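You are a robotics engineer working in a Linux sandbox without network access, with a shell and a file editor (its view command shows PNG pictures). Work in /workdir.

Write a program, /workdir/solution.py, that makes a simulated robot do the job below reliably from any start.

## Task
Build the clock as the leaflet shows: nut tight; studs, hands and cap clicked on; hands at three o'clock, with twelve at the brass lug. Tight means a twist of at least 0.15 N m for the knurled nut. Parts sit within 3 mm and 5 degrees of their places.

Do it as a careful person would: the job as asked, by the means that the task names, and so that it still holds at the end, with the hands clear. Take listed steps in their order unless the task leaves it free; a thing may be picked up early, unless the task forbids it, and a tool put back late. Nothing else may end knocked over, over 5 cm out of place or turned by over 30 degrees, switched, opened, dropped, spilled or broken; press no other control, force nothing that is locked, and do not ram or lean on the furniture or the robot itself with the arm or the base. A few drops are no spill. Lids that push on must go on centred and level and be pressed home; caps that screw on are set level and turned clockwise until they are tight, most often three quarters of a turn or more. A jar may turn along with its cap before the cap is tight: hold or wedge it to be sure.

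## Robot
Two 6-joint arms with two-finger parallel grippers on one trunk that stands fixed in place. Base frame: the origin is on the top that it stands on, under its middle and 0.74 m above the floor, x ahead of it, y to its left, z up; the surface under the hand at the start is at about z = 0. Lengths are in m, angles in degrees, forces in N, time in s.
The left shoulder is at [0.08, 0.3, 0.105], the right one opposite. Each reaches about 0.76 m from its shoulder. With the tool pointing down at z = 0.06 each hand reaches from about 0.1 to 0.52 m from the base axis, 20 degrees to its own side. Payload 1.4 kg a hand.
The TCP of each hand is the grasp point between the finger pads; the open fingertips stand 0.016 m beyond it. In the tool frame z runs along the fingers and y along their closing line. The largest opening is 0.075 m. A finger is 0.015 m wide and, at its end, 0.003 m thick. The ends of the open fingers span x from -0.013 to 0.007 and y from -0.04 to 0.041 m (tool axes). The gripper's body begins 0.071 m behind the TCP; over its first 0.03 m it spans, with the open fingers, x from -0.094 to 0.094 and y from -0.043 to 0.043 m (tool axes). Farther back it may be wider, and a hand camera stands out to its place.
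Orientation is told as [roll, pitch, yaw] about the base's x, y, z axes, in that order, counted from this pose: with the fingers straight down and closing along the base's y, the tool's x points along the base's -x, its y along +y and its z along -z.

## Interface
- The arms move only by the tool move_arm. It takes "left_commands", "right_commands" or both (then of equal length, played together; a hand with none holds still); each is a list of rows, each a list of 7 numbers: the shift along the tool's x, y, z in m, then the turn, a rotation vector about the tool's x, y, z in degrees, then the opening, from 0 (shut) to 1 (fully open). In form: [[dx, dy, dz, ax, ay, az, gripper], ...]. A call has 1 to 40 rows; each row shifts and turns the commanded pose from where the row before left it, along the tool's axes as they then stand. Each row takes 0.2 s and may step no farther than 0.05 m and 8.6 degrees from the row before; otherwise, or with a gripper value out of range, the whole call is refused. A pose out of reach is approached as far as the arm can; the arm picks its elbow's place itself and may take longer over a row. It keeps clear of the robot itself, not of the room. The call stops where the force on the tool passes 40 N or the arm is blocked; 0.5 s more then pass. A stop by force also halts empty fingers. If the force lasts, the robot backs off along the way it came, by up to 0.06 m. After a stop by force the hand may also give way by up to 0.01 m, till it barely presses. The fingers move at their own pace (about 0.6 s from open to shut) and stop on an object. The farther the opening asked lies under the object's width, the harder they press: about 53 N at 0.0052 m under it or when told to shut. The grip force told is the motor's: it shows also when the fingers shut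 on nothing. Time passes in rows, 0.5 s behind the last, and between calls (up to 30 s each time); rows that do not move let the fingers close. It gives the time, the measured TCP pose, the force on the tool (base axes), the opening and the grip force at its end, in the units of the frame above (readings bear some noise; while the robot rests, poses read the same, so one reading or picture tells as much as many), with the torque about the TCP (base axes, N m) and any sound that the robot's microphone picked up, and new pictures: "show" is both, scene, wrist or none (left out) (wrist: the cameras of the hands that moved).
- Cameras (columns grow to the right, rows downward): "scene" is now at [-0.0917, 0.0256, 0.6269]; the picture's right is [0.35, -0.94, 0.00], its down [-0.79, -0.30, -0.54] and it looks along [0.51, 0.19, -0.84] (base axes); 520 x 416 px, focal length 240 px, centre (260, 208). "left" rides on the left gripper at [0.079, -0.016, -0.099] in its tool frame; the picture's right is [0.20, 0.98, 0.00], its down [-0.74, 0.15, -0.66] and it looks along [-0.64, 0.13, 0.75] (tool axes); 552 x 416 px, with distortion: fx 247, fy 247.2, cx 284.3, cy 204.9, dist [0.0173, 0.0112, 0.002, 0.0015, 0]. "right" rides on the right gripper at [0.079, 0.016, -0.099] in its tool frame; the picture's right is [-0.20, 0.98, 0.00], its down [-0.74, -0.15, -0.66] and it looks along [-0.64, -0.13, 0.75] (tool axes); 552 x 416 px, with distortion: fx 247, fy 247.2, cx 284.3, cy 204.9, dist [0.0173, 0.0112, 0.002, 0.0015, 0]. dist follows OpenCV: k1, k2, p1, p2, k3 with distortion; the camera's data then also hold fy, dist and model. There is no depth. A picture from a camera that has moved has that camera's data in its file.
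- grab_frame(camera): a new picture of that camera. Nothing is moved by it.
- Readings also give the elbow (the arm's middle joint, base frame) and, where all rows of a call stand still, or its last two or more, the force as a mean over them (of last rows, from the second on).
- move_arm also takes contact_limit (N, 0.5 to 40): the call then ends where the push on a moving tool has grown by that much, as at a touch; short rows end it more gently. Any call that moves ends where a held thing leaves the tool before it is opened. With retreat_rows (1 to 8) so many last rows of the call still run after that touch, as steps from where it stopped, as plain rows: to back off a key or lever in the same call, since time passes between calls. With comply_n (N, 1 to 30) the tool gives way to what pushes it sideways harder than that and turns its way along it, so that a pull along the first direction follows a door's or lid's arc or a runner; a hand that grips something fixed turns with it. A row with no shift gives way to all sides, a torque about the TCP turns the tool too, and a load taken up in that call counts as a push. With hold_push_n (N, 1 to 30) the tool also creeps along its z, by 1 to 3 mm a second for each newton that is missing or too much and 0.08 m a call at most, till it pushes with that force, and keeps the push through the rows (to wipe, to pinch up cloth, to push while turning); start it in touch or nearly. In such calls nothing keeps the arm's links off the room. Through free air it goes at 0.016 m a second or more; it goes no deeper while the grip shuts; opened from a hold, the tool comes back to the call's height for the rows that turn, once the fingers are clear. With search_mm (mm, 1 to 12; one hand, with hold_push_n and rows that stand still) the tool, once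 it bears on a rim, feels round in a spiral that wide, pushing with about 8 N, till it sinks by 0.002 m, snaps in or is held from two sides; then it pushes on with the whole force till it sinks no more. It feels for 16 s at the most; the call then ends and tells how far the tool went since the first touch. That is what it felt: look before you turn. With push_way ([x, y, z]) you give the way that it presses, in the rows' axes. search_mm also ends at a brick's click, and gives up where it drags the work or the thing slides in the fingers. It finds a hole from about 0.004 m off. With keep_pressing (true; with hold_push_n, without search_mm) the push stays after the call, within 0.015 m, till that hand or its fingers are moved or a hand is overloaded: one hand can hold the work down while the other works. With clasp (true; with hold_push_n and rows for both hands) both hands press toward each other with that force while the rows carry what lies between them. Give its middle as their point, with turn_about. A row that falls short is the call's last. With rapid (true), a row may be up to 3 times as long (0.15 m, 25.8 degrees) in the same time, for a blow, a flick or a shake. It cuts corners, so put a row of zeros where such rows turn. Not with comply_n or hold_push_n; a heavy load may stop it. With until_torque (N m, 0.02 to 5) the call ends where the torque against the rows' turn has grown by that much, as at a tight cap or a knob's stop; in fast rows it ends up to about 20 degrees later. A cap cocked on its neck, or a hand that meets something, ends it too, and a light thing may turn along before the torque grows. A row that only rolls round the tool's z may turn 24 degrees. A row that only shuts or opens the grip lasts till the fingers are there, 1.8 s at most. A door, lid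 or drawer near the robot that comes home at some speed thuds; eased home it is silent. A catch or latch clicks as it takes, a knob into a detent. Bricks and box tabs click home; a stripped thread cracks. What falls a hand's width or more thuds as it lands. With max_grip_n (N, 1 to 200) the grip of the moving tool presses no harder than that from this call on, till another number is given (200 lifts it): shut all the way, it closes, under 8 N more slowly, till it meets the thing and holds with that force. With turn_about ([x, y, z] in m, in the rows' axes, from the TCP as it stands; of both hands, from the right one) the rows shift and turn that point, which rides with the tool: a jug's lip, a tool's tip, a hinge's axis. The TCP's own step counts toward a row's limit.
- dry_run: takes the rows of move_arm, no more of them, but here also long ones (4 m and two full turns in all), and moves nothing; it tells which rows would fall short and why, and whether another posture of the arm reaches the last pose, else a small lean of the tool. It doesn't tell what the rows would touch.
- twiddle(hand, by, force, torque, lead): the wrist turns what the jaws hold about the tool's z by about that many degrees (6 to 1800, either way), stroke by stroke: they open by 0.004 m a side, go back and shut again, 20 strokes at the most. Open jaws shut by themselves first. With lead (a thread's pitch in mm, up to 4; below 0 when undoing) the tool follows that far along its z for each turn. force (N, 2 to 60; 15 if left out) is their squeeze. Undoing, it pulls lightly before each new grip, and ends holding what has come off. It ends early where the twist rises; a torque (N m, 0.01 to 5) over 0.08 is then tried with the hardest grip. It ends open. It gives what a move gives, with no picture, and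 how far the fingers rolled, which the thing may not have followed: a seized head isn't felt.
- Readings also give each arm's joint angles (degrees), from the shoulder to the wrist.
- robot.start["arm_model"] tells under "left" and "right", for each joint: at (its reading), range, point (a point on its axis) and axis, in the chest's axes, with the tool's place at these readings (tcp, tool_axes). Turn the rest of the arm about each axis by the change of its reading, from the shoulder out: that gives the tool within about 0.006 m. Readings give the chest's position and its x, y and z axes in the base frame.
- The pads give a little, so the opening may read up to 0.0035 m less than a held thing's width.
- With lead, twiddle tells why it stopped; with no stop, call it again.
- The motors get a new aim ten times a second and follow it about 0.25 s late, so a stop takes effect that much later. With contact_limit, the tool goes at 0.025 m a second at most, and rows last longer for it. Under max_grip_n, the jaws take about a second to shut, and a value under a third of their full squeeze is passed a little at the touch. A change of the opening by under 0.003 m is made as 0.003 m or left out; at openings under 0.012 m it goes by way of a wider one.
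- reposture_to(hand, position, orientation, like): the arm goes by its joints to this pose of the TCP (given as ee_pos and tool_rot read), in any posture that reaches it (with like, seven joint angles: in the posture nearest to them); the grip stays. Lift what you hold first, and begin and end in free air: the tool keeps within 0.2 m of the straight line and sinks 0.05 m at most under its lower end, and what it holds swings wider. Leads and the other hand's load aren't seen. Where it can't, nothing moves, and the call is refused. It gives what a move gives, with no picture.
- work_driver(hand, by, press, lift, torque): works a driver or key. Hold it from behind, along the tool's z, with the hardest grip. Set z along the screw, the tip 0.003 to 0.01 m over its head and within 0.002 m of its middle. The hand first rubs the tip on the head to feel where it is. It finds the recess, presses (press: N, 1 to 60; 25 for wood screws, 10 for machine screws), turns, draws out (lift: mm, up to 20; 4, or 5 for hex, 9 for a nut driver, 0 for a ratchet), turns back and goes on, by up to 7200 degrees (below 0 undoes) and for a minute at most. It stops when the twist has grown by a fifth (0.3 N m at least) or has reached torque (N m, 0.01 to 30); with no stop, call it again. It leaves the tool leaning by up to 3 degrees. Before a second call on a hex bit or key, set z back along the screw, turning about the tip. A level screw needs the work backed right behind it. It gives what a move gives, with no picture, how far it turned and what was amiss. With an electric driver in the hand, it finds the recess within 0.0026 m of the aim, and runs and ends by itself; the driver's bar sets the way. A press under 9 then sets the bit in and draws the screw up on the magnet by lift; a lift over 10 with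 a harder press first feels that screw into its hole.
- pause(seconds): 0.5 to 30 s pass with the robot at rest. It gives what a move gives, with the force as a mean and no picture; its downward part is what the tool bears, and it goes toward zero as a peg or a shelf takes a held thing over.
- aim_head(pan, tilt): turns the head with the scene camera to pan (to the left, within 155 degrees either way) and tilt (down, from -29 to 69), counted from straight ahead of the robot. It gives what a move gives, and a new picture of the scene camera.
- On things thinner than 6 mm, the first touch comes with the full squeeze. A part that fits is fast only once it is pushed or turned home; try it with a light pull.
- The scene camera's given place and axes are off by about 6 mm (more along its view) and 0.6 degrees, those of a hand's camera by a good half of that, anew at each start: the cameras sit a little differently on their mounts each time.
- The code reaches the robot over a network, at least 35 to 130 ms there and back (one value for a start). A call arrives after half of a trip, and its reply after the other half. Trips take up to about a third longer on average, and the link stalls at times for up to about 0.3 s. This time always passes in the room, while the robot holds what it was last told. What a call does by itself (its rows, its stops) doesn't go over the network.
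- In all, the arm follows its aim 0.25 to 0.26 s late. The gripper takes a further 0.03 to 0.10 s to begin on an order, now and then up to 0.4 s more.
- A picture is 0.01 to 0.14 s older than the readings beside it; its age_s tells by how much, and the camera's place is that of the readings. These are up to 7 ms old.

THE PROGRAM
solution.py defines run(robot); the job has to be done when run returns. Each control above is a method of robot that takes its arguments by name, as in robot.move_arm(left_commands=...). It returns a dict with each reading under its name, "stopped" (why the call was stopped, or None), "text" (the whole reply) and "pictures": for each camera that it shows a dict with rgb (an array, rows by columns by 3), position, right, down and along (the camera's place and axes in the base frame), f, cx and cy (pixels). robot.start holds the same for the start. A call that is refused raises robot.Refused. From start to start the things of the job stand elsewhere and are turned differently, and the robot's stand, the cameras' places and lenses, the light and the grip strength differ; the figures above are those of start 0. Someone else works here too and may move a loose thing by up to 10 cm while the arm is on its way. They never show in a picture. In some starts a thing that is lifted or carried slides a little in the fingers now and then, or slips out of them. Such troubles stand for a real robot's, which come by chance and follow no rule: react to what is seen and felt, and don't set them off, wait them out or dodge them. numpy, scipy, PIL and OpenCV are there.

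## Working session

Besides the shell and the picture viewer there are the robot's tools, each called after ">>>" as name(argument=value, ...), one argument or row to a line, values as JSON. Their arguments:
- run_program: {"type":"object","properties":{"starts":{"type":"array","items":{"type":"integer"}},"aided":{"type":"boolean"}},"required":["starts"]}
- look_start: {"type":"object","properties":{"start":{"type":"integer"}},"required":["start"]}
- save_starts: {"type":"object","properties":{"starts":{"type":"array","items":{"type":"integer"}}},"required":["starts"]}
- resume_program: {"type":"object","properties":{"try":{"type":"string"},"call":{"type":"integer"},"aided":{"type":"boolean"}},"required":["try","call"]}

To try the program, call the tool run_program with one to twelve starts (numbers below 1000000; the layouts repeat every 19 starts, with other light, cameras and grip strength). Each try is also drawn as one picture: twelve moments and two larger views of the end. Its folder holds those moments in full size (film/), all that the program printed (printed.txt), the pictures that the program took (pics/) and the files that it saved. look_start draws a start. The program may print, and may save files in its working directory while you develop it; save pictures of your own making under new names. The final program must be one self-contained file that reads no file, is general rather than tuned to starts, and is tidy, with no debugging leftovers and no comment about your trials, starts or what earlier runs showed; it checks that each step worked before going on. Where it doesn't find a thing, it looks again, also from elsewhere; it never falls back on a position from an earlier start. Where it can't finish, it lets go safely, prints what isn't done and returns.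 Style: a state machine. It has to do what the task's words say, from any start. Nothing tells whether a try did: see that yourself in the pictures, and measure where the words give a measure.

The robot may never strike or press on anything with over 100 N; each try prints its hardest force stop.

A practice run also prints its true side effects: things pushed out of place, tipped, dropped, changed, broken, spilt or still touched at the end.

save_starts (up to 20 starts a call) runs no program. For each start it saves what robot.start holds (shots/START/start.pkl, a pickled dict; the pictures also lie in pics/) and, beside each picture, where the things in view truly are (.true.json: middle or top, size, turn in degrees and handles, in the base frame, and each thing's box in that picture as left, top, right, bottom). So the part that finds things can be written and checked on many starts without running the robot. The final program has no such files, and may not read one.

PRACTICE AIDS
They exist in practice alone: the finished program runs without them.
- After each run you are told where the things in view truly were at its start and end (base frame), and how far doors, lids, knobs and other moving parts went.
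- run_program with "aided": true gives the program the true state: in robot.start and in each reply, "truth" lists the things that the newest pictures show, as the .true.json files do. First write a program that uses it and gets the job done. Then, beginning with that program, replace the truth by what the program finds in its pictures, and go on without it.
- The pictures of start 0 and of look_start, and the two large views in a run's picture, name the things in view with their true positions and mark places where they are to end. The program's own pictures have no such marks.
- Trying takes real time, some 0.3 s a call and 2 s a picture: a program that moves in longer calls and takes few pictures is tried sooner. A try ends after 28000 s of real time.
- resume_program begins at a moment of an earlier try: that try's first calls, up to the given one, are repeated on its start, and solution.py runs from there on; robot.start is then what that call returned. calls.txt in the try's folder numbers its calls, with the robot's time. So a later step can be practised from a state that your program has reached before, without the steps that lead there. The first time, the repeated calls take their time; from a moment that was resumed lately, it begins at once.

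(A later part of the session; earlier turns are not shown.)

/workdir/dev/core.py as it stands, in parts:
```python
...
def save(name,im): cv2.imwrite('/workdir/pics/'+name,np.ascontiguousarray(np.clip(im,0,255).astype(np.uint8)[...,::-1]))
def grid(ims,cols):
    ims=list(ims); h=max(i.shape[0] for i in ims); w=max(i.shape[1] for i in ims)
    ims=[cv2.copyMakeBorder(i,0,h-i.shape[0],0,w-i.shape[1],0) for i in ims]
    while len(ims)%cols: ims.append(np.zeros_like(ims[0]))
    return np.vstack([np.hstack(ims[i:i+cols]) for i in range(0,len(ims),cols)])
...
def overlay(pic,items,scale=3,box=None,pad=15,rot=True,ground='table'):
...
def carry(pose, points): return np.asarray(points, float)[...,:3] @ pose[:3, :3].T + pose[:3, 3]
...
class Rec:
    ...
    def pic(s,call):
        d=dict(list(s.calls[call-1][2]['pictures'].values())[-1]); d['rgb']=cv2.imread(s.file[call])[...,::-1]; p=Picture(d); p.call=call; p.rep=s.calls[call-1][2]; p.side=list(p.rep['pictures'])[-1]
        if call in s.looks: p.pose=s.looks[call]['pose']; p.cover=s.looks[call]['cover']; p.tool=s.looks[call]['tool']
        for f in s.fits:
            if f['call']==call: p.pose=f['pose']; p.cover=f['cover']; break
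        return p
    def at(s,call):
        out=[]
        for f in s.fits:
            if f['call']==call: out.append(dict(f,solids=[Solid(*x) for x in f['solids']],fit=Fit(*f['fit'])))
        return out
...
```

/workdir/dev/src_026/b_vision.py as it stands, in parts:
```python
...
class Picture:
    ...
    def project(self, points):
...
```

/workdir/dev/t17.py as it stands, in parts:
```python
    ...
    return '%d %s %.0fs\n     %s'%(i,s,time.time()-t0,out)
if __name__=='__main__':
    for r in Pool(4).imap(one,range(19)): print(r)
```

>>> run_program(
  starts=[0,1,2,3,5,6,7,8,9,10,12,16],
  aided=true,
)

```text
start 0: the program ran to its end; ended at 951 s after 640 calls; force stops 0; side effects: none; picture: runs/027_start0/film.png
truly, at the start (base frame, m): clock movement middle [0.394, -0.02, 0.027], turned 31.0 degrees; poured clock face middle [0.239, 0.381, 0.034], turned -89.0 degrees; washer middle [0.23, -0.026, 0.018], turned -65.0 degrees; knurled nut middle [0.255, -0.08, 0.019], turned -65.0 degrees; hour stud middle [0.119, -0.072, 0.022], turned -65.0 degrees; hour stud middle [0.137, -0.111, 0.022], turned -65.0 degrees; hour stud middle [0.156, -0.151, 0.022], turned -65.0 degrees; hour stud middle [0.175, -0.191, 0.022], turned -65.0 degrees; hour hand middle [0.197, -0.049, 0.019], turned -65.0 degrees; minute hand middle [0.196, -0.141, 0.019], turned 25.0 degrees; clock case middle [0.307, 0.15, 0.021], turned -90.0 degrees; clock leaflet middle [0.614, 0.157, 0.133], turned -88.0 degrees; long frame rail middle [0.282, 0.505, 0.011], turned 0.0 degrees; peg board middle [0.202, -0.105, 0.01], turned -65.0 degrees; short frame rail middle [0.282, 0.554, 0.011], turned 0.0 degrees; long frame rail middle [0.282, 0.603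, 0.011], turned 0.0 degrees
truly, at the end (base frame, m): poured clock face middle [0.289, 0.151, 0.03], turned -91.0 degrees; washer middle [0.289, 0.151, 0.035], turned -102.0 degrees; knurled nut middle [0.288, 0.151, 0.04], turned -54.0 degrees; hour stud middle [0.353, 0.15, 0.04], turned -10.0 degrees; hour stud middle [0.288, 0.087, 0.04], turned -28.0 degrees; hour stud middle [0.225, 0.151, 0.04], turned -118.0 degrees; hour stud middle [0.289, 0.215, 0.04], turned -62.0 degrees; hour hand middle [0.288, 0.134, 0.048], turned -91.0 degrees; minute hand middle [0.318, 0.151, 0.054], turned -90.0 degrees; centre cap middle [0.288, 0.151, 0.063], turned -39.0 degrees; long frame rail middle [0.282, 0.505, 0.011], turned 0.0 degrees; short frame rail middle [0.282, 0.554, 0.011], turned 0.0 degrees; long frame rail middle [0.282, 0.603, 0.011], turned 0.0 degrees; drying puck middle [0.238, 0.377, 0.015], turned -108.0 degrees; short frame rail middle [0.282, 0.652, 0.011], turned 0.0 degrees; peg board middle [0.202, -0.106, 0.01], turned -65.0 degrees

start 1: the program ran to its end; ended at 458 s after 395 calls; force stops 0; side effects: none; picture: runs/027_start1/film.png
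truly, at the start (base frame, m): clock movement middle [0.462, -0.032, 0.027], turned 131.0 degrees; poured clock face middle [0.325, 0.348, 0.034], turned -82.0 degrees; washer middle [0.358, 0.006, 0.018], turned -83.0 degrees; knurled nut middle [0.365, -0.054, 0.019], turned -83.0 degrees; hour hand middle [0.319, -0.006, 0.019], turned -83.0 degrees; minute hand middle [0.289, -0.093, 0.019], turned 7.0 degrees; centre cap middle [0.372, -0.113, 0.021], turned -83.0 degrees; drying puck middle [0.325, 0.348, 0.015], turned -102.0 degrees; clock case middle [0.357, 0.15, 0.021], turned -90.0 degrees; long frame rail middle [0.332, 0.505, 0.011], turned 0.0 degrees; peg board middle [0.307, -0.06, 0.01], turned -83.0 degrees; short frame rail middle [0.332, 0.554, 0.011], turned 0.0 degrees; clock leaflet middle [0.676, 0.197, 0.133], turned -91.0 degrees; long frame rail middle [0.332, 0.603, 0.011], turned 0.0 degrees; short frame rail middle [0.332, 0.652, 0.011], turned 0.0 degrees
truly, at the end (base frame, m): clock movement middle [0.333, 0.15, 0.037], turned -90.0 degrees; poured clock face middle [0.337, 0.149, 0.03], turned -90.0 degrees; washer middle [0.336, 0.15, 0.036], turned -51.0 degrees; knurled nut middle [0.365, -0.054, 0.019], turned -83.0 degrees; hour stud middle [0.238, -0.002, 0.022], turned -83.0 degrees; hour stud middle [0.243, -0.046, 0.022], turned -83.0 degrees; hour stud middle [0.254, -0.133, 0.022], turned -83.0 degrees; hour hand middle [0.319, -0.006, 0.019], turned -83.0 degrees; minute hand middle [0.289, -0.093, 0.019], turned 7.0 degrees; centre cap middle [0.372, -0.113, 0.021], turned -83.0 degrees; short frame rail middle [0.332, 0.554, 0.011], turned 0.0 degrees; long frame rail middle [0.332, 0.505, 0.011], turned 0.0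 degrees; long frame rail middle [0.332, 0.603, 0.011], turned 0.0 degrees; short frame rail middle [0.332, 0.652, 0.011], turned 0.0 degrees; peg board middle [0.307, -0.06, 0.01], turned -83.0 degrees; drying puck middle [0.32, 0.34, 0.015], turned -104.0 degrees

start 2: the program ran to its end; ended at 890 s after 569 calls; force stops 0; side effects: none; picture: runs/027_start2/film.png
truly, at the start (base frame, m): clock movement middle [0.462, -0.09, 0.027], turned -168.0 degrees; poured clock face middle [0.338, 0.364, 0.034], turned -79.0 degrees; washer middle [0.311, 0.012, 0.018], turned -97.0 degrees; knurled nut middle [0.304, -0.048, 0.019], turned -97.0 degrees; hour hand middle [0.27, 0.01, 0.019], turned -97.0 degrees; minute hand middle [0.22, -0.068, 0.019], turned -7.0 degrees; drying puck middle [0.338, 0.364, 0.015], turned -99.0 degrees; clock case middle [0.357, 0.15, 0.021], turned -90.0 degrees; clock leaflet middle [0.621, 0.205, 0.133], turned -81.0 degrees; long frame rail middle [0.332, 0.505, 0.011], turned 0.0 degrees; short frame rail middle [0.332, 0.554, 0.011], turned 0.0 degrees; peg board middle [0.245, -0.04, 0.01], turned -97.0 degrees; long frame rail middle [0.332, 0.603, 0.011], turned 0.0 degrees; short frame rail middle [0.332, 0.652, 0.011], turned 0.0 degrees
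truly, at the end (base frame, m): poured clock face middle [0.337, 0.151, 0.03], turned -91.0 degrees; washer middle [0.337, 0.151, 0.035], turned -75.0 degrees; knurled nut middle [0.337, 0.151, 0.04], turned -46.0 degrees; hour stud middle [0.401, 0.15, 0.04], turned -56.0 degrees; hour stud middle [0.336, 0.087, 0.04], turned -66.0 degrees; hour stud middle [0.273, 0.153, 0.04], turned -60.0 degrees; hour stud middle [0.338, 0.215, 0.04], turned -40.0 degrees; hour hand middle [0.337, 0.134, 0.048], turned -91.0 degrees; minute hand middle [0.367, 0.151, 0.054], turned -91.0 degrees; centre cap middle [0.337, 0.151, 0.063], turned -23.0 degrees; short frame rail middle [0.332, 0.554, 0.011], turned 0.0 degrees; long frame rail middle [0.332, 0.505, 0.011], turned 0.0 degrees; long frame rail middle [0.332, 0.603, 0.011], turned 0.0 degrees; short frame rail middle [0.332, 0.652, 0.011], turned 0.0 degrees; drying puck middle [0.338, 0.363, 0.015], turned -99.0 degrees; peg board middle [0.244, -0.04, 0.01], turned -97.0 degrees

start 3: the program ran to its end; ended at 1232 s after 810 calls; force stops 0; side effects: none; picture: runs/027_start3/film.png
truly, at the start (base frame, m): clock movement middle [0.494, 0.043, 0.027], turned -174.0 degrees; poured clock face middle [0.22, 0.31, 0.034], turned -79.0 degrees; washer middle [0.462, -0.066, 0.018], turned -92.0 degrees; knurled nut middle [0.459, -0.126, 0.019], turned -92.0 degrees; hour stud middle [0.337, -0.187, 0.022], turned -92.0 degrees; hour hand middle [0.421, -0.071, 0.019], turned -92.0 degrees; minute hand middle [0.378, -0.153, 0.019], turned -2.0 degrees; centre cap middle [0.457, -0.186, 0.021], turned -92.0 degrees; long frame rail middle [0.332, 0.455, 0.011], turned 0.0 degrees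; peg board middle [0.401, -0.124, 0.01], turned -92.0 degrees; clock case middle [0.357, 0.1, 0.021], turned -90.0 degrees; short frame rail middle [0.332, 0.504, 0.011], turned 0.0 degrees; long frame rail middle [0.332, 0.553, 0.011], turned 0.0 degrees; short frame rail middle [0.332, 0.602, 0.011], turned 0.0 degrees; clock leaflet middle [0.649, 0.026, 0.133], turned -91.0 degrees
truly, at the end (base frame, m): poured clock face middle [0.337, 0.102, 0.03], turned -91.0 degrees; washer middle [0.338, 0.102, 0.035], turned 29.0 degrees; knurled nut middle [0.337, 0.102, 0.04], turned 23.0 degrees; hour stud middle [0.401, 0.1, 0.04], turned 5.0 degrees; hour stud middle [0.336, 0.037, 0.04], turned -54.0 degrees; hour stud middle [0.274, 0.102, 0.04], turned -45.0 degrees; hour stud middle [0.339, 0.165, 0.04], turned -23.0 degrees; hour hand middle [0.337, 0.085, 0.048], turned -92.0 degrees; minute hand middle [0.367, 0.101, 0.054], turned -91.0 degrees; centre cap middle [0.337, 0.102, 0.063], turned -22.0 degrees; long frame rail middle [0.332, 0.553, 0.011], turned 0.0 degrees; short frame rail middle [0.332, 0.504, 0.011], turned 0.0 degrees; short frame rail middle [0.332, 0.602, 0.011], turned 0.0 degrees; long frame rail middle [0.332, 0.455, 0.011], turned 0.0 degrees; peg board middle [0.4, -0.123, 0.01], turned -93.0 degrees; drying puck middle [0.219, 0.309, 0.015], turned -99.0 degrees

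start 5: the program ran to its end; ended at 288 s after 184 calls; force stops 0; side effects: none; picture: runs/027_start5/film.png
truly, at the start (base frame, m): clock movement middle [0.492, -0.046, 0.027], turned 103.0 degrees; poured clock face middle [0.242, 0.386, 0.034], turned -89.0 degrees; washer middle [0.312, 0.004, 0.018], turned -100.0 degrees; knurled nut middle [0.302, -0.055, 0.019], turned -100.0 degrees; hour hand middle [0.272, 0.004, 0.019], turned -100.0 degrees; minute hand middle [0.218, -0.071, 0.019], turned -10.0 degrees; clock case middle [0.357, 0.15, 0.021], turned -90.0 degrees; long frame rail middle [0.332, 0.505, 0.011], turned 0.0 degrees; clock leaflet middle [0.659, 0.202, 0.133], turned -88.0 degrees; short frame rail middle [0.332, 0.554, 0.011], turned 0.0 degrees; peg board middle [0.244, -0.045, 0.01], turned -100.0 degrees; long frame rail middle [0.332, 0.603, 0.011], turned 0.0 degrees; short frame rail middle [0.332, 0.652, 0.011], turned 0.0 degrees
truly, at the end (base frame, m): clock movement middle [0.333, 0.15, 0.037], turned -90.0 degrees; poured clock face middle [0.338, 0.151, 0.03], turned -90.0 degrees; washer middle [0.338, 0.151, 0.036], turned -78.0 degrees; knurled nut middle [0.302, -0.055, 0.019], turned -100.0 degrees; hour hand middle [0.272, 0.004, 0.019], turned -100.0 degrees; minute hand middle [0.218, -0.071, 0.019], turned -10.0 degrees; centre cap middle [0.291, -0.114, 0.021], turned -100.0 degrees; drying puck middle [0.241, 0.384, 0.015], turned -109.0 degrees; long frame rail middle [0.332, 0.505, 0.011], turned 0.0 degrees; short frame rail middle [0.332, 0.554, 0.011], turned 0.0 degrees; long frame rail middle [0.332, 0.603, 0.011], turned 0.0 degrees; short frame rail middle [0.332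, 0.652, 0.011], turned 0.0 degrees; peg board middle [0.244, -0.045, 0.01], turned -100.0 degrees; back board middle [0.332, 0.83, 0.016], turned -90.0 degrees; clock case middle [0.357, 0.15, 0.021], turned -90.0 degrees

start 6: the program ran to its end; ended at 357 s after 216 calls; force stops 0; side effects: none; picture: runs/027_start6/film.png
truly, at the start (base frame, m): clock movement middle [0.467, -0.094, 0.027], turned -7.0 degrees; poured clock face middle [0.386, 0.338, 0.034], turned -80.0 degrees; washer middle [0.274, -0.035, 0.018], turned -82.0 degrees; knurled nut middle [0.282, -0.095, 0.019], turned -82.0 degrees; hour stud middle [0.172, -0.176, 0.022], turned -82.0 degrees; hour hand middle [0.235, -0.047, 0.019], turned -82.0 degrees; minute hand middle [0.207, -0.135, 0.019], turned 8.0 degrees; drying puck middle [0.386, 0.338, 0.015], turned -100.0 degrees; clock case middle [0.357, 0.15, 0.021], turned -90.0 degrees; long frame rail middle [0.332, 0.505, 0.011], turned 0.0 degrees; short frame rail middle [0.332, 0.554, 0.011], turned 0.0 degrees; peg board middle [0.224, -0.102, 0.01], turned -82.0 degrees; clock leaflet middle [0.617, 0.073, 0.133], turned -90.0 degrees; long frame rail middle [0.332, 0.603, 0.011], turned 0.0 degrees; short frame rail middle [0.332, 0.652, 0.011], turned 0.0 degrees
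truly, at the end (base frame, m): clock movement middle [0.333, 0.149, 0.037], turned -90.0 degrees; poured clock face middle [0.336, 0.15, 0.03], turned -90.0 degrees; washer middle [0.337, 0.149, 0.036], turned -52.0 degrees; knurled nut middle [0.282, -0.094, 0.019], turned -82.0 degrees; hour hand middle [0.235, -0.047, 0.019], turned -82.0 degrees; minute hand middle [0.207, -0.135, 0.019], turned 8.0 degrees; centre cap middle [0.29, -0.154, 0.021], turned -82.0 degrees; short frame rail middle [0.332, 0.554, 0.011], turned 0.0 degrees; long frame rail middle [0.341, 0.499, 0.011], turned 0.0 degrees; long frame rail middle [0.332, 0.603, 0.011], turned 0.0 degrees; short frame rail middle [0.332, 0.652, 0.011], turned 0.0 degrees; peg board middle [0.224, -0.102, 0.01], turned -82.0 degrees; drying puck middle [0.384, 0.34, 0.015], turned -101.0 degrees; back board middle [0.332, 0.83, 0.016], turned -90.0 degrees

start 7: the program ran to its end; ended at 362 s after 235 calls; force stops 0; side effects: none; picture: runs/027_start7/film.png
truly, at the start (base frame, m): clock movement middle [0.408, -0.195, 0.027], turned -5.0 degrees; poured clock face middle [0.22, 0.245, 0.034], turned -78.0 degrees; washer middle [0.314, -0.177, 0.018], turned -117.0 degrees; knurled nut middle [0.287, -0.231, 0.019], turned -117.0 degrees; hour hand middle [0.275, -0.166, 0.019], turned -117.0 degrees; minute hand middle [0.202, -0.222, 0.019], turned -27.0 degrees; long frame rail middle [0.282, 0.405, 0.011], turned 0.0 degrees; clock leaflet middle [0.529, 0.122, 0.133], turned -90.0 degrees; peg board middle [0.235, -0.205, 0.01], turned -117.0 degrees; short frame rail middle [0.282, 0.454, 0.011], turned 0.0 degrees; long frame rail middle [0.282, 0.503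, 0.011], turned 0.0 degrees; clock case middle [0.307, 0.05, 0.021], turned -90.0 degrees; short frame rail middle [0.282, 0.552, 0.011], turned 0.0 degrees
truly, at the end (base frame, m): clock movement middle [0.283, 0.05, 0.037], turned -90.0 degrees; poured clock face middle [0.287, 0.05, 0.03], turned -90.0 degrees; washer middle [0.288, 0.05, 0.036], turned -48.0 degrees; knurled nut middle [0.287, -0.231, 0.019], turned -117.0 degrees; hour stud middle [0.209, -0.118, 0.022], turned -117.0 degrees; hour stud middle [0.19, -0.158, 0.022], turned -117.0 degrees; hour stud middle [0.17, -0.197, 0.022], turned -117.0 degrees; hour stud middle [0.15, -0.236, 0.022], turned -117.0 degrees; hour hand middle [0.275, -0.166, 0.019], turned -117.0 degrees; minute hand middle [0.202, -0.222, 0.019], turned -27.0 degrees; centre cap middle [0.26, -0.285, 0.021], turned -117.0 degrees; peg board middle [0.235, -0.205, 0.01], turned -117.0 degrees; long frame rail middle [0.282, 0.503, 0.011], turned 0.0 degrees; short frame rail middle [0.282, 0.552, 0.011], turned 0.0 degrees; short frame rail middle [0.282, 0.454, 0.011], turned 0.0 degrees; long frame rail middle [0.282, 0.405, 0.011], turned 0.0 degrees

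start 8: the program ran to its end; ended at 1075 s after 753 calls; force stops 0; side effects: none; picture: runs/027_start8/film.png
truly, at the start (base frame, m): clock movement middle [0.478, -0.108, 0.027], turned -165.0 degrees; poured clock face middle [0.219, 0.314, 0.034], turned -91.0 degrees; washer middle [0.316, -0.089, 0.018], turned -96.0 degrees; knurled nut middle [0.31, -0.149, 0.019], turned -96.0 degrees; hour stud middle [0.193, -0.114, 0.022], turned -96.0 degrees; hour stud middle [0.188, -0.157, 0.022], turned -96.0 degrees; hour stud middle [0.183, -0.201, 0.022], turned -96.0 degrees; hour hand middle [0.276, -0.092, 0.019], turned -96.0 degrees; minute hand middle [0.227, -0.17, 0.019], turned -6.0 degrees; clock leaflet middle [0.569, 0.187, 0.133], turned -102.0 degrees; long frame rail middle [0.282, 0.455, 0.011], turned 0.0 degrees; peg board middle [0.252, -0.142, 0.01], turned -96.0 degrees; clock case middle [0.307, 0.1, 0.021], turned -90.0 degrees; short frame rail middle [0.282, 0.504, 0.011], turned 0.0 degrees; long frame rail middle [0.282, 0.553, 0.011], turned 0.0 degrees; short frame rail middle [0.282, 0.602, 0.011], turned 0.0 degrees
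truly, at the end (base frame, m): poured clock face middle [0.287, 0.101, 0.03], turned -91.0 degrees; washer middle [0.288, 0.101, 0.035], turned -165.0 degrees; knurled nut middle [0.287, 0.101, 0.04], turned -60.0 degrees; hour stud middle [0.352, 0.1, 0.04], turned -61.0 degrees; hour stud middle [0.287, 0.037, 0.04], turned -43.0 degrees; hour stud middle [0.224, 0.102, 0.04], turned 33.0 degrees; hour stud middle [0.289, 0.165, 0.04], turned -76.0 degrees; hour hand middle [0.287, 0.084, 0.048], turned -92.0 degrees; minute hand middle [0.317, 0.101, 0.054], turned -91.0 degrees; centre cap middle [0.287, 0.101, 0.063], turned -35.0 degrees; long frame rail middle [0.282, 0.553, 0.011], turned 0.0 degrees; short frame rail middle [0.282, 0.504, 0.011], turned 0.0 degrees; short frame rail middle [0.282, 0.602, 0.011], turned 0.0 degrees; long frame rail middle [0.282, 0.455, 0.011], turned 0.0 degrees; peg board middle [0.251, -0.143, 0.01], turned -97.0 degrees; drying puck middle [0.218, 0.306, 0.015], turned -109.0 degrees

start 9: the program ran to its end; ended at 975 s after 657 calls; force stops 0; side effects: none; picture: runs/027_start9/film.png
truly, at the start (base frame, m): clock movement middle [0.305, -0.196, 0.027], turned -59.0 degrees; poured clock face middle [0.317, 0.363, 0.034], turned -100.0 degrees; washer middle [0.417, 0.023, 0.018], turned -86.0 degrees; hour hand middle [0.378, 0.014, 0.019], turned -86.0 degrees; minute hand middle [0.343, -0.072, 0.019], turned 4.0 degrees; centre cap middle [0.425, -0.096, 0.021], turned -86.0 degrees; drying puck middle [0.317, 0.363, 0.015], turned -120.0 degrees; clock case middle [0.357, 0.15, 0.021], turned -90.0 degrees; long frame rail middle [0.332, 0.505, 0.011], turned 0.0 degrees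; clock leaflet middle [0.651, 0.251, 0.133], turned -98.0 degrees; peg board middle [0.363, -0.04, 0.01], turned -86.0 degrees; short frame rail middle [0.332, 0.554, 0.011], turned 0.0 degrees; long frame rail middle [0.332, 0.603, 0.011], turned 0.0 degrees; short frame rail middle [0.332, 0.652, 0.011], turned 0.0 degrees
truly, at the end (base frame, m): poured clock face middle [0.339, 0.151, 0.03], turned -91.0 degrees; washer middle [0.339, 0.151, 0.035], turned 156.0 degrees; knurled nut middle [0.338, 0.151, 0.04], turned -33.0 degrees; hour stud middle [0.403, 0.15, 0.04], turned -59.0 degrees; hour stud middle [0.338, 0.087, 0.04], turned -69.0 degrees; hour stud middle [0.275, 0.151, 0.04], turned -35.0 degrees; hour stud middle [0.339, 0.215, 0.04], turned 62.0 degrees; hour hand middle [0.338, 0.134, 0.048], turned -91.0 degrees; minute hand middle [0.368, 0.15, 0.054], turned -91.0 degrees; centre cap middle [0.338, 0.151, 0.063], turned -18.0 degrees; long frame rail middle [0.332, 0.505, 0.011], turned 0.0 degrees; short frame rail middle [0.332, 0.554, 0.011], turned 0.0 degrees; long frame rail middle [0.332, 0.603, 0.011], turned 0.0 degrees; short frame rail middle [0.332, 0.652, 0.011], turned 0.0 degrees; drying puck middle [0.315, 0.357, 0.015], turned -120.0 degrees; peg board middle [0.362, -0.04, 0.01], turned -86.0 degrees

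start 10: the program ran to its end; ended at 365 s after 226 calls; force stops 0; side effects: none; picture: runs/027_start10/film.png
truly, at the start (base frame, m): clock movement middle [0.148, 0.034, 0.027], turned 43.0 degrees; poured clock face middle [0.25, 0.294, 0.034], turned -105.0 degrees; washer middle [0.432, -0.13, 0.018], turned -95.0 degrees; knurled nut middle [0.427, -0.189, 0.019], turned -95.0 degrees; hour hand middle [0.392, -0.133, 0.019], turned -95.0 degrees; minute hand middle [0.344, -0.212, 0.019], turned -5.0 degrees; centre cap middle [0.421, -0.249, 0.021], turned -95.0 degrees; peg board middle [0.368, -0.184, 0.01], turned -95.0 degrees; long frame rail middle [0.332, 0.455, 0.011], turned 0.0 degrees; clock case middle [0.357, 0.1, 0.021], turned -90.0 degrees; short frame rail middle [0.332, 0.504, 0.011], turned 0.0 degrees; clock leaflet middle [0.615, 0.147, 0.133], turned -79.0 degrees; long frame rail middle [0.332, 0.553, 0.011], turned 0.0 degrees; short frame rail middle [0.332, 0.602, 0.011], turned 0.0 degrees
truly, at the end (base frame, m): poured clock face middle [0.337, 0.1, 0.03], turned -91.0 degrees; washer middle [0.227, 0.05, 0.002], turned -59.0 degrees; knurled nut middle [0.427, -0.189, 0.019], turned -95.0 degrees; hour stud middle [0.313, -0.113, 0.022], turned -95.0 degrees; hour stud middle [0.309, -0.156, 0.022], turned -95.0 degrees; hour stud middle [0.305, -0.2, 0.022], turned -95.0 degrees; hour stud middle [0.301, -0.244, 0.022], turned -95.0 degrees; hour hand middle [0.392, -0.133, 0.019], turned -95.0 degrees; minute hand middle [0.344, -0.212, 0.019], turned -5.0 degrees; centre cap middle [0.421, -0.249, 0.021], turned -95.0 degrees; peg board middle [0.368, -0.184, 0.01], turned -95.0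 degrees; short frame rail middle [0.332, 0.504, 0.011], turned 0.0 degrees; long frame rail middle [0.332, 0.553, 0.011], turned 0.0 degrees; long frame rail middle [0.332, 0.455, 0.011], turned 0.0 degrees; short frame rail middle [0.332, 0.602, 0.011], turned 0.0 degrees; drying puck middle [0.25, 0.293, 0.015], turned -125.0 degrees

start 12: the program ran to its end; ended at 902 s after 637 calls; force stops 0; side effects: none; picture: runs/027_start12/film.png
truly, at the start (base frame, m): clock movement middle [0.444, 0.02, 0.027], turned 175.0 degrees; poured clock face middle [0.256, 0.348, 0.034], turned -70.0 degrees; washer middle [0.197, 0.004, 0.018], turned -58.0 degrees; knurled nut middle [0.229, -0.047, 0.019], turned -58.0 degrees; hour hand middle [0.167, -0.024, 0.019], turned -58.0 degrees; minute hand middle [0.178, -0.115, 0.019], turned 32.0 degrees; clock case middle [0.357, 0.15, 0.021], turned -90.0 degrees; long frame rail middle [0.332, 0.505, 0.011], turned 0.0 degrees; clock leaflet middle [0.628, 0.201, 0.133], turned -86.0 degrees; short frame rail middle [0.332, 0.554, 0.011], turned 0.0 degrees; long frame rail middle [0.332, 0.603, 0.011], turned 0.0 degrees; peg board middle [0.18, -0.078, 0.01], turned -58.0 degrees; short frame rail middle [0.332, 0.652, 0.011], turned 0.0 degrees
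truly, at the end (base frame, m): poured clock face middle [0.337, 0.152, 0.03], turned -91.0 degrees; washer middle [0.338, 0.152, 0.035], turned -60.0 degrees; knurled nut middle [0.337, 0.152, 0.04], turned -72.0 degrees; hour stud middle [0.401, 0.15, 0.04], turned -100.0 degrees; hour stud middle [0.336, 0.087, 0.04], turned -88.0 degrees; hour stud middle [0.273, 0.153, 0.04], turned 4.0 degrees; hour stud middle [0.339, 0.215, 0.04], turned -86.0 degrees; hour hand middle [0.337, 0.135, 0.048], turned -91.0 degrees; minute hand middle [0.367, 0.151, 0.054], turned -91.0 degrees; centre cap middle [0.337, 0.152, 0.063], turned 24.0 degrees; long frame rail middle [0.332, 0.505, 0.011], turned 0.0 degrees; short frame rail middle [0.332, 0.554, 0.011], turned 0.0 degrees; long frame rail middle [0.332, 0.603, 0.011], turned 0.0 degrees; drying puck middle [0.255, 0.345, 0.015], turned -90.0 degrees; short frame rail middle [0.332, 0.652, 0.011], turned 0.0 degrees; peg board middle [0.18, -0.079, 0.01], turned -58.0 degrees

start 16: the program ran to its end; ended at 251 s after 135 calls; force stops 0; side effects: pic long1 was pushed out of place; picture: runs/027_start16/film.png
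truly, at the start (base frame, m): clock movement middle [0.417, -0.027, 0.027], turned 163.0 degrees; poured clock face middle [0.372, 0.354, 0.034], turned -61.0 degrees; washer middle [0.268, -0.036, 0.018], turned -60.0 degrees; knurled nut middle [0.298, -0.088, 0.019], turned -60.0 degrees; hour hand middle [0.237, -0.062, 0.019], turned -60.0 degrees; minute hand middle [0.243, -0.153, 0.019], turned 30.0 degrees; drying puck middle [0.372, 0.354, 0.015], turned -81.0 degrees; clock case middle [0.357, 0.15, 0.021], turned -90.0 degrees; long frame rail middle [0.332, 0.505, 0.011], turned 0.0 degrees; peg board middle [0.247, -0.117, 0.01], turned -60.0 degrees; short frame rail middle [0.332, 0.554, 0.011], turned 0.0 degrees; clock leaflet middle [0.62, 0.068, 0.133], turned -92.0 degrees; long frame rail middle [0.332, 0.603, 0.011], turned 0.0 degrees; short frame rail middle [0.332, 0.652, 0.011], turned 0.0 degrees
truly, at the end (base frame, m): clock movement middle [0.333, 0.15, 0.037], turned -90.0 degrees; poured clock face middle [0.417, 0.314, 0.028], turned -52.0 degrees; washer middle [0.268, -0.036, 0.018], turned -60.0 degrees; knurled nut middle [0.298, -0.088, 0.019], turned -60.0 degrees; hour stud middle [0.226, -0.205, 0.022], turned -60.0 degrees; hour hand middle [0.237, -0.062, 0.019], turned -60.0 degrees; minute hand middle [0.243, -0.153, 0.019], turned 30.0 degrees; centre cap middle [0.328, -0.14, 0.021], turned -60.0 degrees; short frame rail middle [0.332, 0.554, 0.011], turned 0.0 degrees; peg board middle [0.247, -0.117, 0.01], turned -60.0 degrees; short frame rail middle [0.332, 0.652, 0.011], turned 0.0 degrees; long frame rail middle [0.371, 0.602, 0.011], turned -7.0 degrees; long frame rail middle [0.412, 0.467, 0.011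], turned 3.0 degrees; drying puck middle [0.377, 0.35, 0.015], turned -81.0 degrees; back board middle [0.332, 0.83, 0.016], turned -90.0 degrees; clock case middle [0.357, 0.15, 0.021], turned -90.0 degrees
```

```bash
cd /workdir; for d in runs/027*; do echo "== $(basename $d)"; grep -e SETBACK -e Traceback -e SLID -e "PRESS" $d/log.txt | cut -c1-150; done
```

```text
== 027_start0
[176]   SLID
[300]   SLID
== 027_start1
[30] SETBACK movement the movement is not to be found
[333] SETBACK washer the washer does not go on
[375]   SLID
[383] SETBACK washer the washer does not sit at its place
== 027_start10
[81]   SLID
[186] SETBACK washer the fingers did not close on the washer
[199] SETBACK washer the washer is not where it lay
[212] SETBACK washer the washer is not where it lay
[225] SETBACK washer the washer is not where it lay
== 027_start12
== 027_start16
[60]   SLID
[80] SETBACK face the fingers did not close on the face
[100] SETBACK face the fingers did not close on the face
[120] SETBACK face the fingers did not close on the face
[134] SETBACK face the face is not to be found
== 027_start2
[150] SETBACK nut the fingers did not close on the nut
[177]   SLID
[363]   SLID
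== 027_start3
[166] SETBACK washer the fingers did not close on the washer
[198]   SLID
[221] SETBACK nut the fingers did not close on the nut
[276]   SLID
[469]   SLID
== 027_start5
[172] SETBACK washer the washer does not sit at its place
== 027_start6
[43] SETBACK movement the right hand did not get there (stopped in row 19 (right hand): the held thing left the tool; the commanded pose is now the me
[95]   SLID
[188]   SLID
[205] SETBACK washer the washer does not sit at its place
== 027_start7
[206]   SLID
[224] SETBACK washer the washer does not sit at its place
== 027_start8
[41] SETBACK movement the right hand did not get there (stopped in row 5 (right hand): the held thing left the tool; the commanded pose is now the mea
[94]   SLID
[148] SETBACK washer the washer is not where it lay
[177]   SLID
[180]   SLID
[190]   SLID
[237]   SLID
[362]   SLID
[648] SETBACK cap the cap is not where it lay
[672] SETBACK cap the cap is not where it lay
[699] SETBACK cap the cap is not where it lay
== 027_start9
[62]   SLID
[322]   SLID
[339] SETBACK stud at 3 the stud at 3 is not where it lay
[474]   SLID
[562] SETBACK cap the cap is not where it lay
[588] SETBACK cap the cap is not where it lay
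```

```bash
cd /workdir && for s in 5 7 6; do echo "== $s"; grep -v -e travel -e taken -e "\] mark" runs/027_start$s/log.txt | cut -c1-150 | awk '/SET_ON washer/{p=1} p' | grep -v scan | head -42; done
```

```text
== 5
[147] ===== SET_ON washer t=246
[149] clock 0.89 [ 2.09  0.14 -1.28 -0.01 -0.01  0.36] T<[357. 150.  21.] -90.0 0 [ 0. 41.]>
[149] in hand 0.64 0.64 48 [-0.19  0.04  0.34  0.03 -0.08 -0.07] T<[338. 148.  79.] -79.0 0 [78. 81.]>
[149] seat 0.61 45 [-0.14 -0.48]
[151]    touch 0.00 2.42 [0.4, 0.0, 2.6]
[152]    touch 2.00 4.32 [1.1, -1.9, 4.9]
[152]   probed 1.32
[153] clock 0.88 [-0.04  0.32 -1.78  0.14  0.04 -0.13] T<[357. 150.  21.] -90.0 0 [ 0. 41.]>
[153] in hand 0.58 0.61 48 [-0.31  0.06  0.55  0.03 -0.89  0.05] T<[343. 157.  65.] -78.0 0 [63. 66.]>
[153]   held [-1.5  0.1 15.7] [-179.7    0.1 -129.3] aside [3.8  7.04] at [6.4  6.19]
[155]   peck 29 h -4.73 at [ 1.1  -0.13] [0.3, -0.1, 1.2]
[157]   peck 18 h -3.32 at [0.76 0.2 ] [-1.2, 0.2, 0.4]
[159]   peck 11 h -0.45 at [ 1.87 -0.57] [0.7, -0.8, 2.9]
[160] clock 0.90 [-0.67 -0.53 -1.57  0.06  0.12 -0.31] T<[357. 150.  21.] -90.0 0 [ 0. 41.]>
[160] in hand 0.45 0.59 47 [-0.17 -0.01  0.16  0.01  3.34 -0.01] T<[340. 151.  46.] -78.0 0 [44. 48.]>
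[160]   caught [2.46 0.22] spot [0. 0.] miss [ 1.87 -0.57] aim [0. 0.]
[162]   peck 11 h -0.12 at [0.89 0.31] [1.2, -0.1, 3.3]
[163] clock 0.89 [-0.41 -0.83 -1.21  0.07  0.12 -0.38] T<[357. 150.  21.] -90.0 0 [ 0. 41.]>
[163] in hand 0.57 0.60 47 [ 1.04 -0.06 -1.11 -0.   -1.33  0.02] T<[338. 151.  46.] -78.0 0 [44. 48.]>
[163]   caught [0.92 1.01] spot [0. 0.] miss [0.89 0.31] aim [-1.31  0.4 ]
[165]   peck 11 h -2.80 at [ 0.13 -0.31] [-0.4, -0.2, 0.7]
[166]   peck 11 h -6.89 at [-0.37 -0.06] [0.7, -0.6, 0.1]
[166] ===== LET_GO washer t=266
[167]   seated 0.71
[170] ===== INSPECT washer t=270
[172] clock 0.89 [-0.07  0.94 -1.28  0.15  0.14  0.07] T<[357. 150.  21.] -90.0 0 [ 0. 41.]>
[172] inspect washer 0.44 [-0.91  0.07  0.01 -0.   -0.   -0.25] T<[338. 151.  36.] -78.0 0 [34. 37.]>
[172] SETBACK washer the washer does not sit at its place
[172] ===== RECOVER washer t=272
[172] recover left tip [339.4 152.8  89.1] F [-1.1, 0.7, -2.3] T [0.0, -0.01, -0.01] open 49.6 0.10
[180] TRUTH washer [([0.338, 0.151, 0.036], -78.0, 0, [0.034, 0.037])]
[183] ===== FINISH washer t=286
== 7
[204] ===== SET_ON washer t=324
[206] clock 0.87 [ 0.88  0.48 -1.51  0.04  0.11  0.22] T<[307.  50.  21.] -90.0 0 [ 0. 41.]>
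[206] in hand 0.59 0.79 48 [ 1.22 -0.03 -2.25 -0.02  0.73 -0.04] T<[288.  46.  81.] -48.0 0 [79. 82.]>
[206]   SLID
[206] seat 0.55 47 [ 0.04 -0.12]
[208]    touch 0.00 4.44 [1.6, -2.0, 5.7]
[208]   probed 3.45
[209] clock 0.88 [ 0.27  0.14 -1.58  0.03 -0.02 -0.31] T<[307.  50.  21.] -90.0 0 [ 0. 41.]>
[209] in hand 0.35 0.58 47 [ 0.63 -0.28 -1.15 -0.02 -3.96 -0.06] T<[294.  52.  65.] -48.0 1 [63. 66.]>
[209]   held [ 0.2  0.5 16.2] [-180.    -1.2 -179.6] aside [5.91 5.39] at [7.71 1.17]
[211]   peck 29 h -4.41 at [ 2.3  -1.23] [2.0, -2.5, -0.2]
[213]   peck 18 h -3.92 at [ 2.26 -1.76] [-1.2, 1.9, -1.2]
[215]   peck 11 h -0.49 at [ 1.41 -1.93] [0.9, -0.5, 4.1]
[216] clock 0.95 [-1.12 -0.95 -1.4   0.07 -0.05 -0.18] T<[307.  50.  21.] -90.0 0 [ 0. 41.]>
[216] in hand 0.42 0.41 47 [-0.15 -0.23  0.97  0.02 -0.04 -0.04] T<[289.  50.  46.] -48.0 0 [44. 48.]>
[216]   caught [ 2.83 -0.82] spot [0. 0.] miss [ 1.41 -1.93] aim [0. 0.]
[218]   peck 11 h -6.46 at [0.25 0.03] [0.4, -1.0, 0.7]
[218] ===== LET_GO washer t=340
[219]   seated 0.12
[222] ===== INSPECT washer t=345
[224] clock 0.92 [ 0.11 -0.08 -1.48  0.04 -0.01 -0.04] T<[307.  50.  21.] -90.0 0 [ 0. 41.]>
[224] inspect washer 0.38 [ 2.33 -4.62  0.   -0.    0.    0.19] T<[288.  50.  36.] -48.0 0 [34. 37.]>
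[224] SETBACK washer the washer does not sit at its place
[224] ===== RECOVER washer t=346
[224] recover left tip [292.2  46.8  92.1] F [-0.1, 0.8, -0.1] T [-0.03, 0.02, -0.01] open 49.8 0.10
[232] TRUTH washer [([0.288, 0.05, 0.036], -48.0, 0, [0.034, 0.037])]
[235] ===== FINISH washer t=362
== 6
[186] ===== SET_ON washer t=321
[188] clock 0.91 [-0.26  0.04 -1.09 -0.05  0.22  0.17] T<[357. 149.  21.] -90.0 0 [ 0. 41.]>
[188] in hand 0.52 0.82 39 [ 0.88 -0.04 -1.36  0.02  1.02 -0.01] T<[339. 145.  81.] -52.0 1 [79. 82.]>
[188]   SLID
[188] seat 0.49 48 [ 0.86 -0.36]
[190]    touch 0.00 4.48 [3.1, -1.4, 2.2]
[190]   probed 3.47
[191] clock 0.89 [-0.13 -0.4  -0.77  0.04  0.06 -0.1 ] T<[357. 149.  21.] -90.0 0 [ 0. 41.]>
[191] in hand 0.67 0.71 39 [-0.27 -0.06  0.38  0.02 -0.56  0.  ] T<[342. 153.  65.] -52.0 2 [63. 67.]>
[191]   held [-1.8  0.4 15.6] [ 179.6   -1.  -154.6] aside [3.87 7.  ] at [7.11 3.39]
[193]   peck 29 h -4.51 at [ 0.25 -0.87] [0.8, -0.2, 0.4]
[195]   peck 18 h -1.86 at [ 1.51 -2.77] [1.7, -0.2, 0.7]
[196]   peck 18 h -4.87 at [ 0.81 -2.06] [0.4, 0.4, 0.7]
[198]   peck 11 h -1.26 at [ 0.64 -1.27] [0.9, 0.6, 0.2]
[199]   peck 11 h -5.75 at [ 0.96 -0.85] [1.7, -1.1, 0.7]
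[199] ===== LET_GO washer t=337
[200]   seated 0.97
[203] ===== INSPECT washer t=341
[205] clock 0.94 [-1.22 -1.48 -0.91  0.02  0.17 -0.34] T<[357. 149.  21.] -90.0 0 [ 0. 41.]>
[205] inspect washer 0.33 [ 0.48 -4.4  -0.   -0.    0.    0.4 ] T<[337. 149.  36.] -52.0 0 [34. 37.]>
[205] SETBACK washer the washer does not sit at its place
[205] ===== RECOVER washer t=342
[205] recover left tip [340.6 144.5  88.9] F [-2.4, 0.4, -1.3] T [0.0, -0.03, 0.01] open 49.9 0.10
[213] TRUTH washer [([0.337, 0.149, 0.036], -52.0, 0, [0.034, 0.037])]
[216] ===== FINISH washer t=357
```

```bash
cd /workdir/dev && cat > t23.py <<'E'
from core import *
import sys
def crop(r,call,which=-1,half=40,scale=4,ov=True):
    p=r.pic(call); fs=r.at(call); f=fs[which]
    S=[s for s in f['solids'] if s.traced]; c=p.project(carry(f['guess'],np.vstack([s.corners for s in S]))).mean(0)
    box=np.r_[c-half,c+half]
    im=overlay(p,[(f['solids'],f['fit'].pose)] if ov else [],scale,box=box); cv2.putText(im,'%s %d %.2f'%(r.dir[-7:],call,f['fit'].quality),(4,14),0,0.5,(255,255,0),1); return im
if __name__=='__main__':
    ims=[]
    for a in sys.argv[1:]:
        run,calls=a.split(':'); r=Rec(run)
        for c in calls.split(','):
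            c,w=(c.split('/')+['-1'])[:2]; ims.append(crop(r,int(c),int(w)))
    save('a.png',grid(ims,4))
E
python t23.py 027_start5:149,153,160,172 027_start7:206/2,209,216,224 027_start6:188/2,191,205 027_start1:383
```

```text
(no output)
```

View /workdir/pics/a.png

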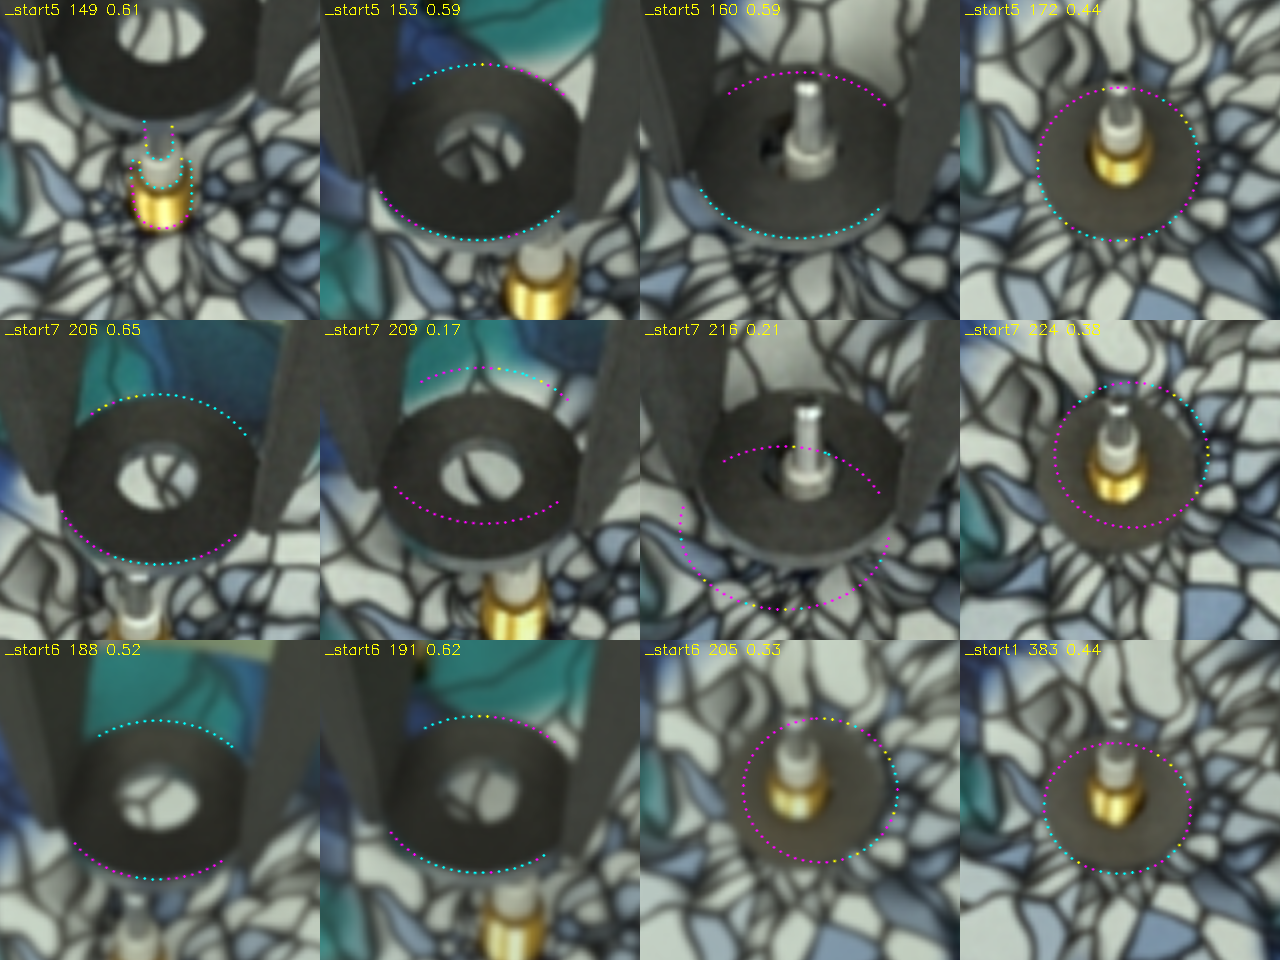

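```bash
cd /workdir && grep -v -e travel -e taken -e "\] mark" -e scan runs/027_start1/log.txt | cut -c1-150 | sed -n '/FIND movement/,/PICK movement/p' | head -12; grep -v -e travel -e taken -e "\] mark" -e "\] clock" runs/027_start1/log.txt | cut -c1-150 | awk '/PICK washer/{p=1} p' | head -48
```

```text
[24] ===== FIND movement t=59
[26] find movement 0.17 [470.4 -76.9   0. ] [-0.  -0.  98.3] T<[ 469. -115.   27.] 131.0 0 [ 0. 53.]>
[28] find movement 0.27 [295.5 321.3   0.1] [ -0.    0.  -58.7] T<[ 469. -115.   27.] 131.0 0 [ 0. 53.]>
[30] find movement 0.08 [453.1 -47.7   0.1] [ 0.   0.  95.1] T<[ 469. -115.   27.] 131.0 0 [ 0. 53.]>
[30] SETBACK movement the movement is not to be found
[30] ===== RECOVER movement t=72
[30] recover left tip [433.5  -3.3  90. ] F [-1.3, 2.6, -0.7] T [-0.01, -0.02, -0.03] open 75.0 0.00
[38] TRUTH movement [([0.469, -0.115, 0.027], 131.0, 0, [0.0, 0.053])]
[43] ===== FIND movement t=88
[45] find movement 0.89 [ 465.1 -120.5   -1.2] [  -0.    -0.1 -139. ] T<[ 469. -115.   27.] 131.0 0 [ 0. 53.]>
[45] ===== PICK movement t=94
[132] ===== PICK washer t=223
[134] board 0.93 214 [-1.07 -0.04 -1.71 -0.18 -0.8  -0.35]
[134] see washer 0.94 62 [-0.09 -0.59  0.07  0.01 -0.   -0.48] T<[358.   6.  18.] -83.0 0 [16. 19.]>
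[136]    touch 0.00 -0.22 [1.2, -1.0, 0.2]
[137]    touch 2.00 1.37 [1.9, -0.9, -0.7]
[138]    touch 4.00 2.97 [-0.3, 0.6, 1.5]
[139]    touch 6.00 5.07 [1.4, -1.4, 4.0]
[140]   ground off 2.98
[140] see washer 0.92 75 [-1.96 -0.72  0.03 -0.   -0.   -1.48] T<[358.   6.  18.] -83.0 0 [16. 19.]>
[142]    settle [-0.9  0.4  0.3]
[143]    settle [-0.6 -0.2  0.8]
[144] grip left tip [358.    7.1  17.2] F [-1.0, -0.1, 0.9] T [0.01, 0.0, 0.02] open 26.5 60.50
[145] see washer 0.97 44 [ 0.77  0.08  0.03  0.   -0.    0.46] T<[359.   6.  18.] -83.0 0 [16. 20.]>
[145] held [-0.1 -0.1 15.4] [ 179.8   -0.1 -141.2]
[146] ===== SET_ON washer t=237
[148] in hand 0.59 0.69 44 [ 0.73 -0.06 -1.15 -0.01  0.5  -0.03] T<[337. 149.  78.] -67.0 0 [76. 79.]>
[148] seat 0.62 43 [0.78 0.08]
[150]    touch 0.00 2.58 [-1.2, 0.6, 1.5]
[151]    touch 2.00 4.48 [0.0, -1.1, 4.3]
[151]   probed 1.48
[152] in hand 0.48 0.48 44 [-0.14 -0.08  0.09  0.02  0.06 -0.  ] T<[341. 155.  65.] -66.0 0 [63. 66.]>
[152]   held [-1.6  0.1 17.6] [ 179.8   -0.1 -141.2] aside [3.78 7.05] at [5.71 5.66]
[154]   peck 29 h -5.55 at [0.04 1.51] [-0.8, 0.7, -0.3]
[156]   peck 18 h -1.16 at [-0.12  0.69] [1.4, -1.0, 4.4]
[157]   peck 18 h -1.36 at [-0.02  0.79] [1.8, -1.2, 6.4]
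[158] in hand 0.13 0.45 45 [ 1.51 -0.65  2.    0.05  3.92  0.08] T<[341. 149.  52.] -51.0 4 [50. 55.]>
[158]   caught [-0.03  1.87] spot [0. 0.] miss [-0.02  0.79] aim [0. 0.]
[160]   peck 18 h -1.17 at [-0.45  0.34] [1.7, -0.9, 4.7]
[161]   peck 18 h -1.37 at [-0.15  1.04] [1.0, -0.9, 6.1]
[162] in hand 0.18 0.48 47 [ 1.9  -0.31  1.72  0.03  3.59  0.07] T<[341. 148.  52.] -51.0 4 [49. 55.]>
[162]   caught [-0.16  1.58] spot [0. 0.] miss [-0.15  1.04] aim [ 0.01 -0.55]
[164]   peck 18 h -1.07 at [-0.65 -0.19] [1.8, -0.7, 5.2]
[165]   peck 18 h -1.17 at [-0.55 -0.08] [1.7, -0.4, 7.0]
[166] in hand 0.17 0.49 47 [ 2.03  0.06  1.14 -0.01  4.29 -0.02] T<[341. 148.  52.] -51.0 4 [49. 55.]>
[166]   caught [-0.49  0.95] spot [0. 0.] miss [-0.55 -0.08] aim [ 0.08 -1.02]
[168]   peck 18 h -1.07 at [-0.64  0.44] [0.2, 0.5, 4.3]
[169]   peck 18 h -1.07 at [-0.4   0.82] [2.5, -1.2, 5.3]
[170] in hand 0.17 0.46 48 [ 2.04  0.07  1.02 -0.01  4.47 -0.02] T<[341. 148.  52.] -51.0 4 [50. 55.]>
[170]   caught [-0.53  0.93] spot [0. 0.] miss [-0.4   0.82] aim [ 0.33 -0.98]
[172]   peck 18 h -0.98 at [-1.03 -0.39] [1.2, -0.8, 5.1]
[173]   peck 18 h -1.07 at [-0.99 -0.11] [2.1, -0.4, 6.1]
[174] in hand 0.17 0.38 46 [ 1.52  0.24  1.56 -0.02  4.24 -0.04] T<[340. 147.  52.] -51.0 4 [49. 55.]>
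[174]   caught [-0.73  0.54] spot [ 0.02 -0.23] miss [-1.01  0.12] aim [ 0.51 -1.35]
[176]   peck 18 h -0.87 at [-0.8   0.64] [0.7, 0.0, 3.6]
[177]   peck 18 h -1.08 at [-0.9   0.44] [2.2, -0.4, 7.0]
[178] in hand 0.17 0.38 46 [ 1.38  0.23  1.63 -0.02  4.43 -0.04] T<[340. 147.  52.] -51.0 5 [49. 55.]>
[178]   caught [-0.72  0.52] spot [0.44 0.16] miss [-1.34  0.28] aim [ 0.96 -1.41]
[180]   peck 18 h -0.99 at [-0.46  0.71] [0.8, -0.4, 3.9]
```

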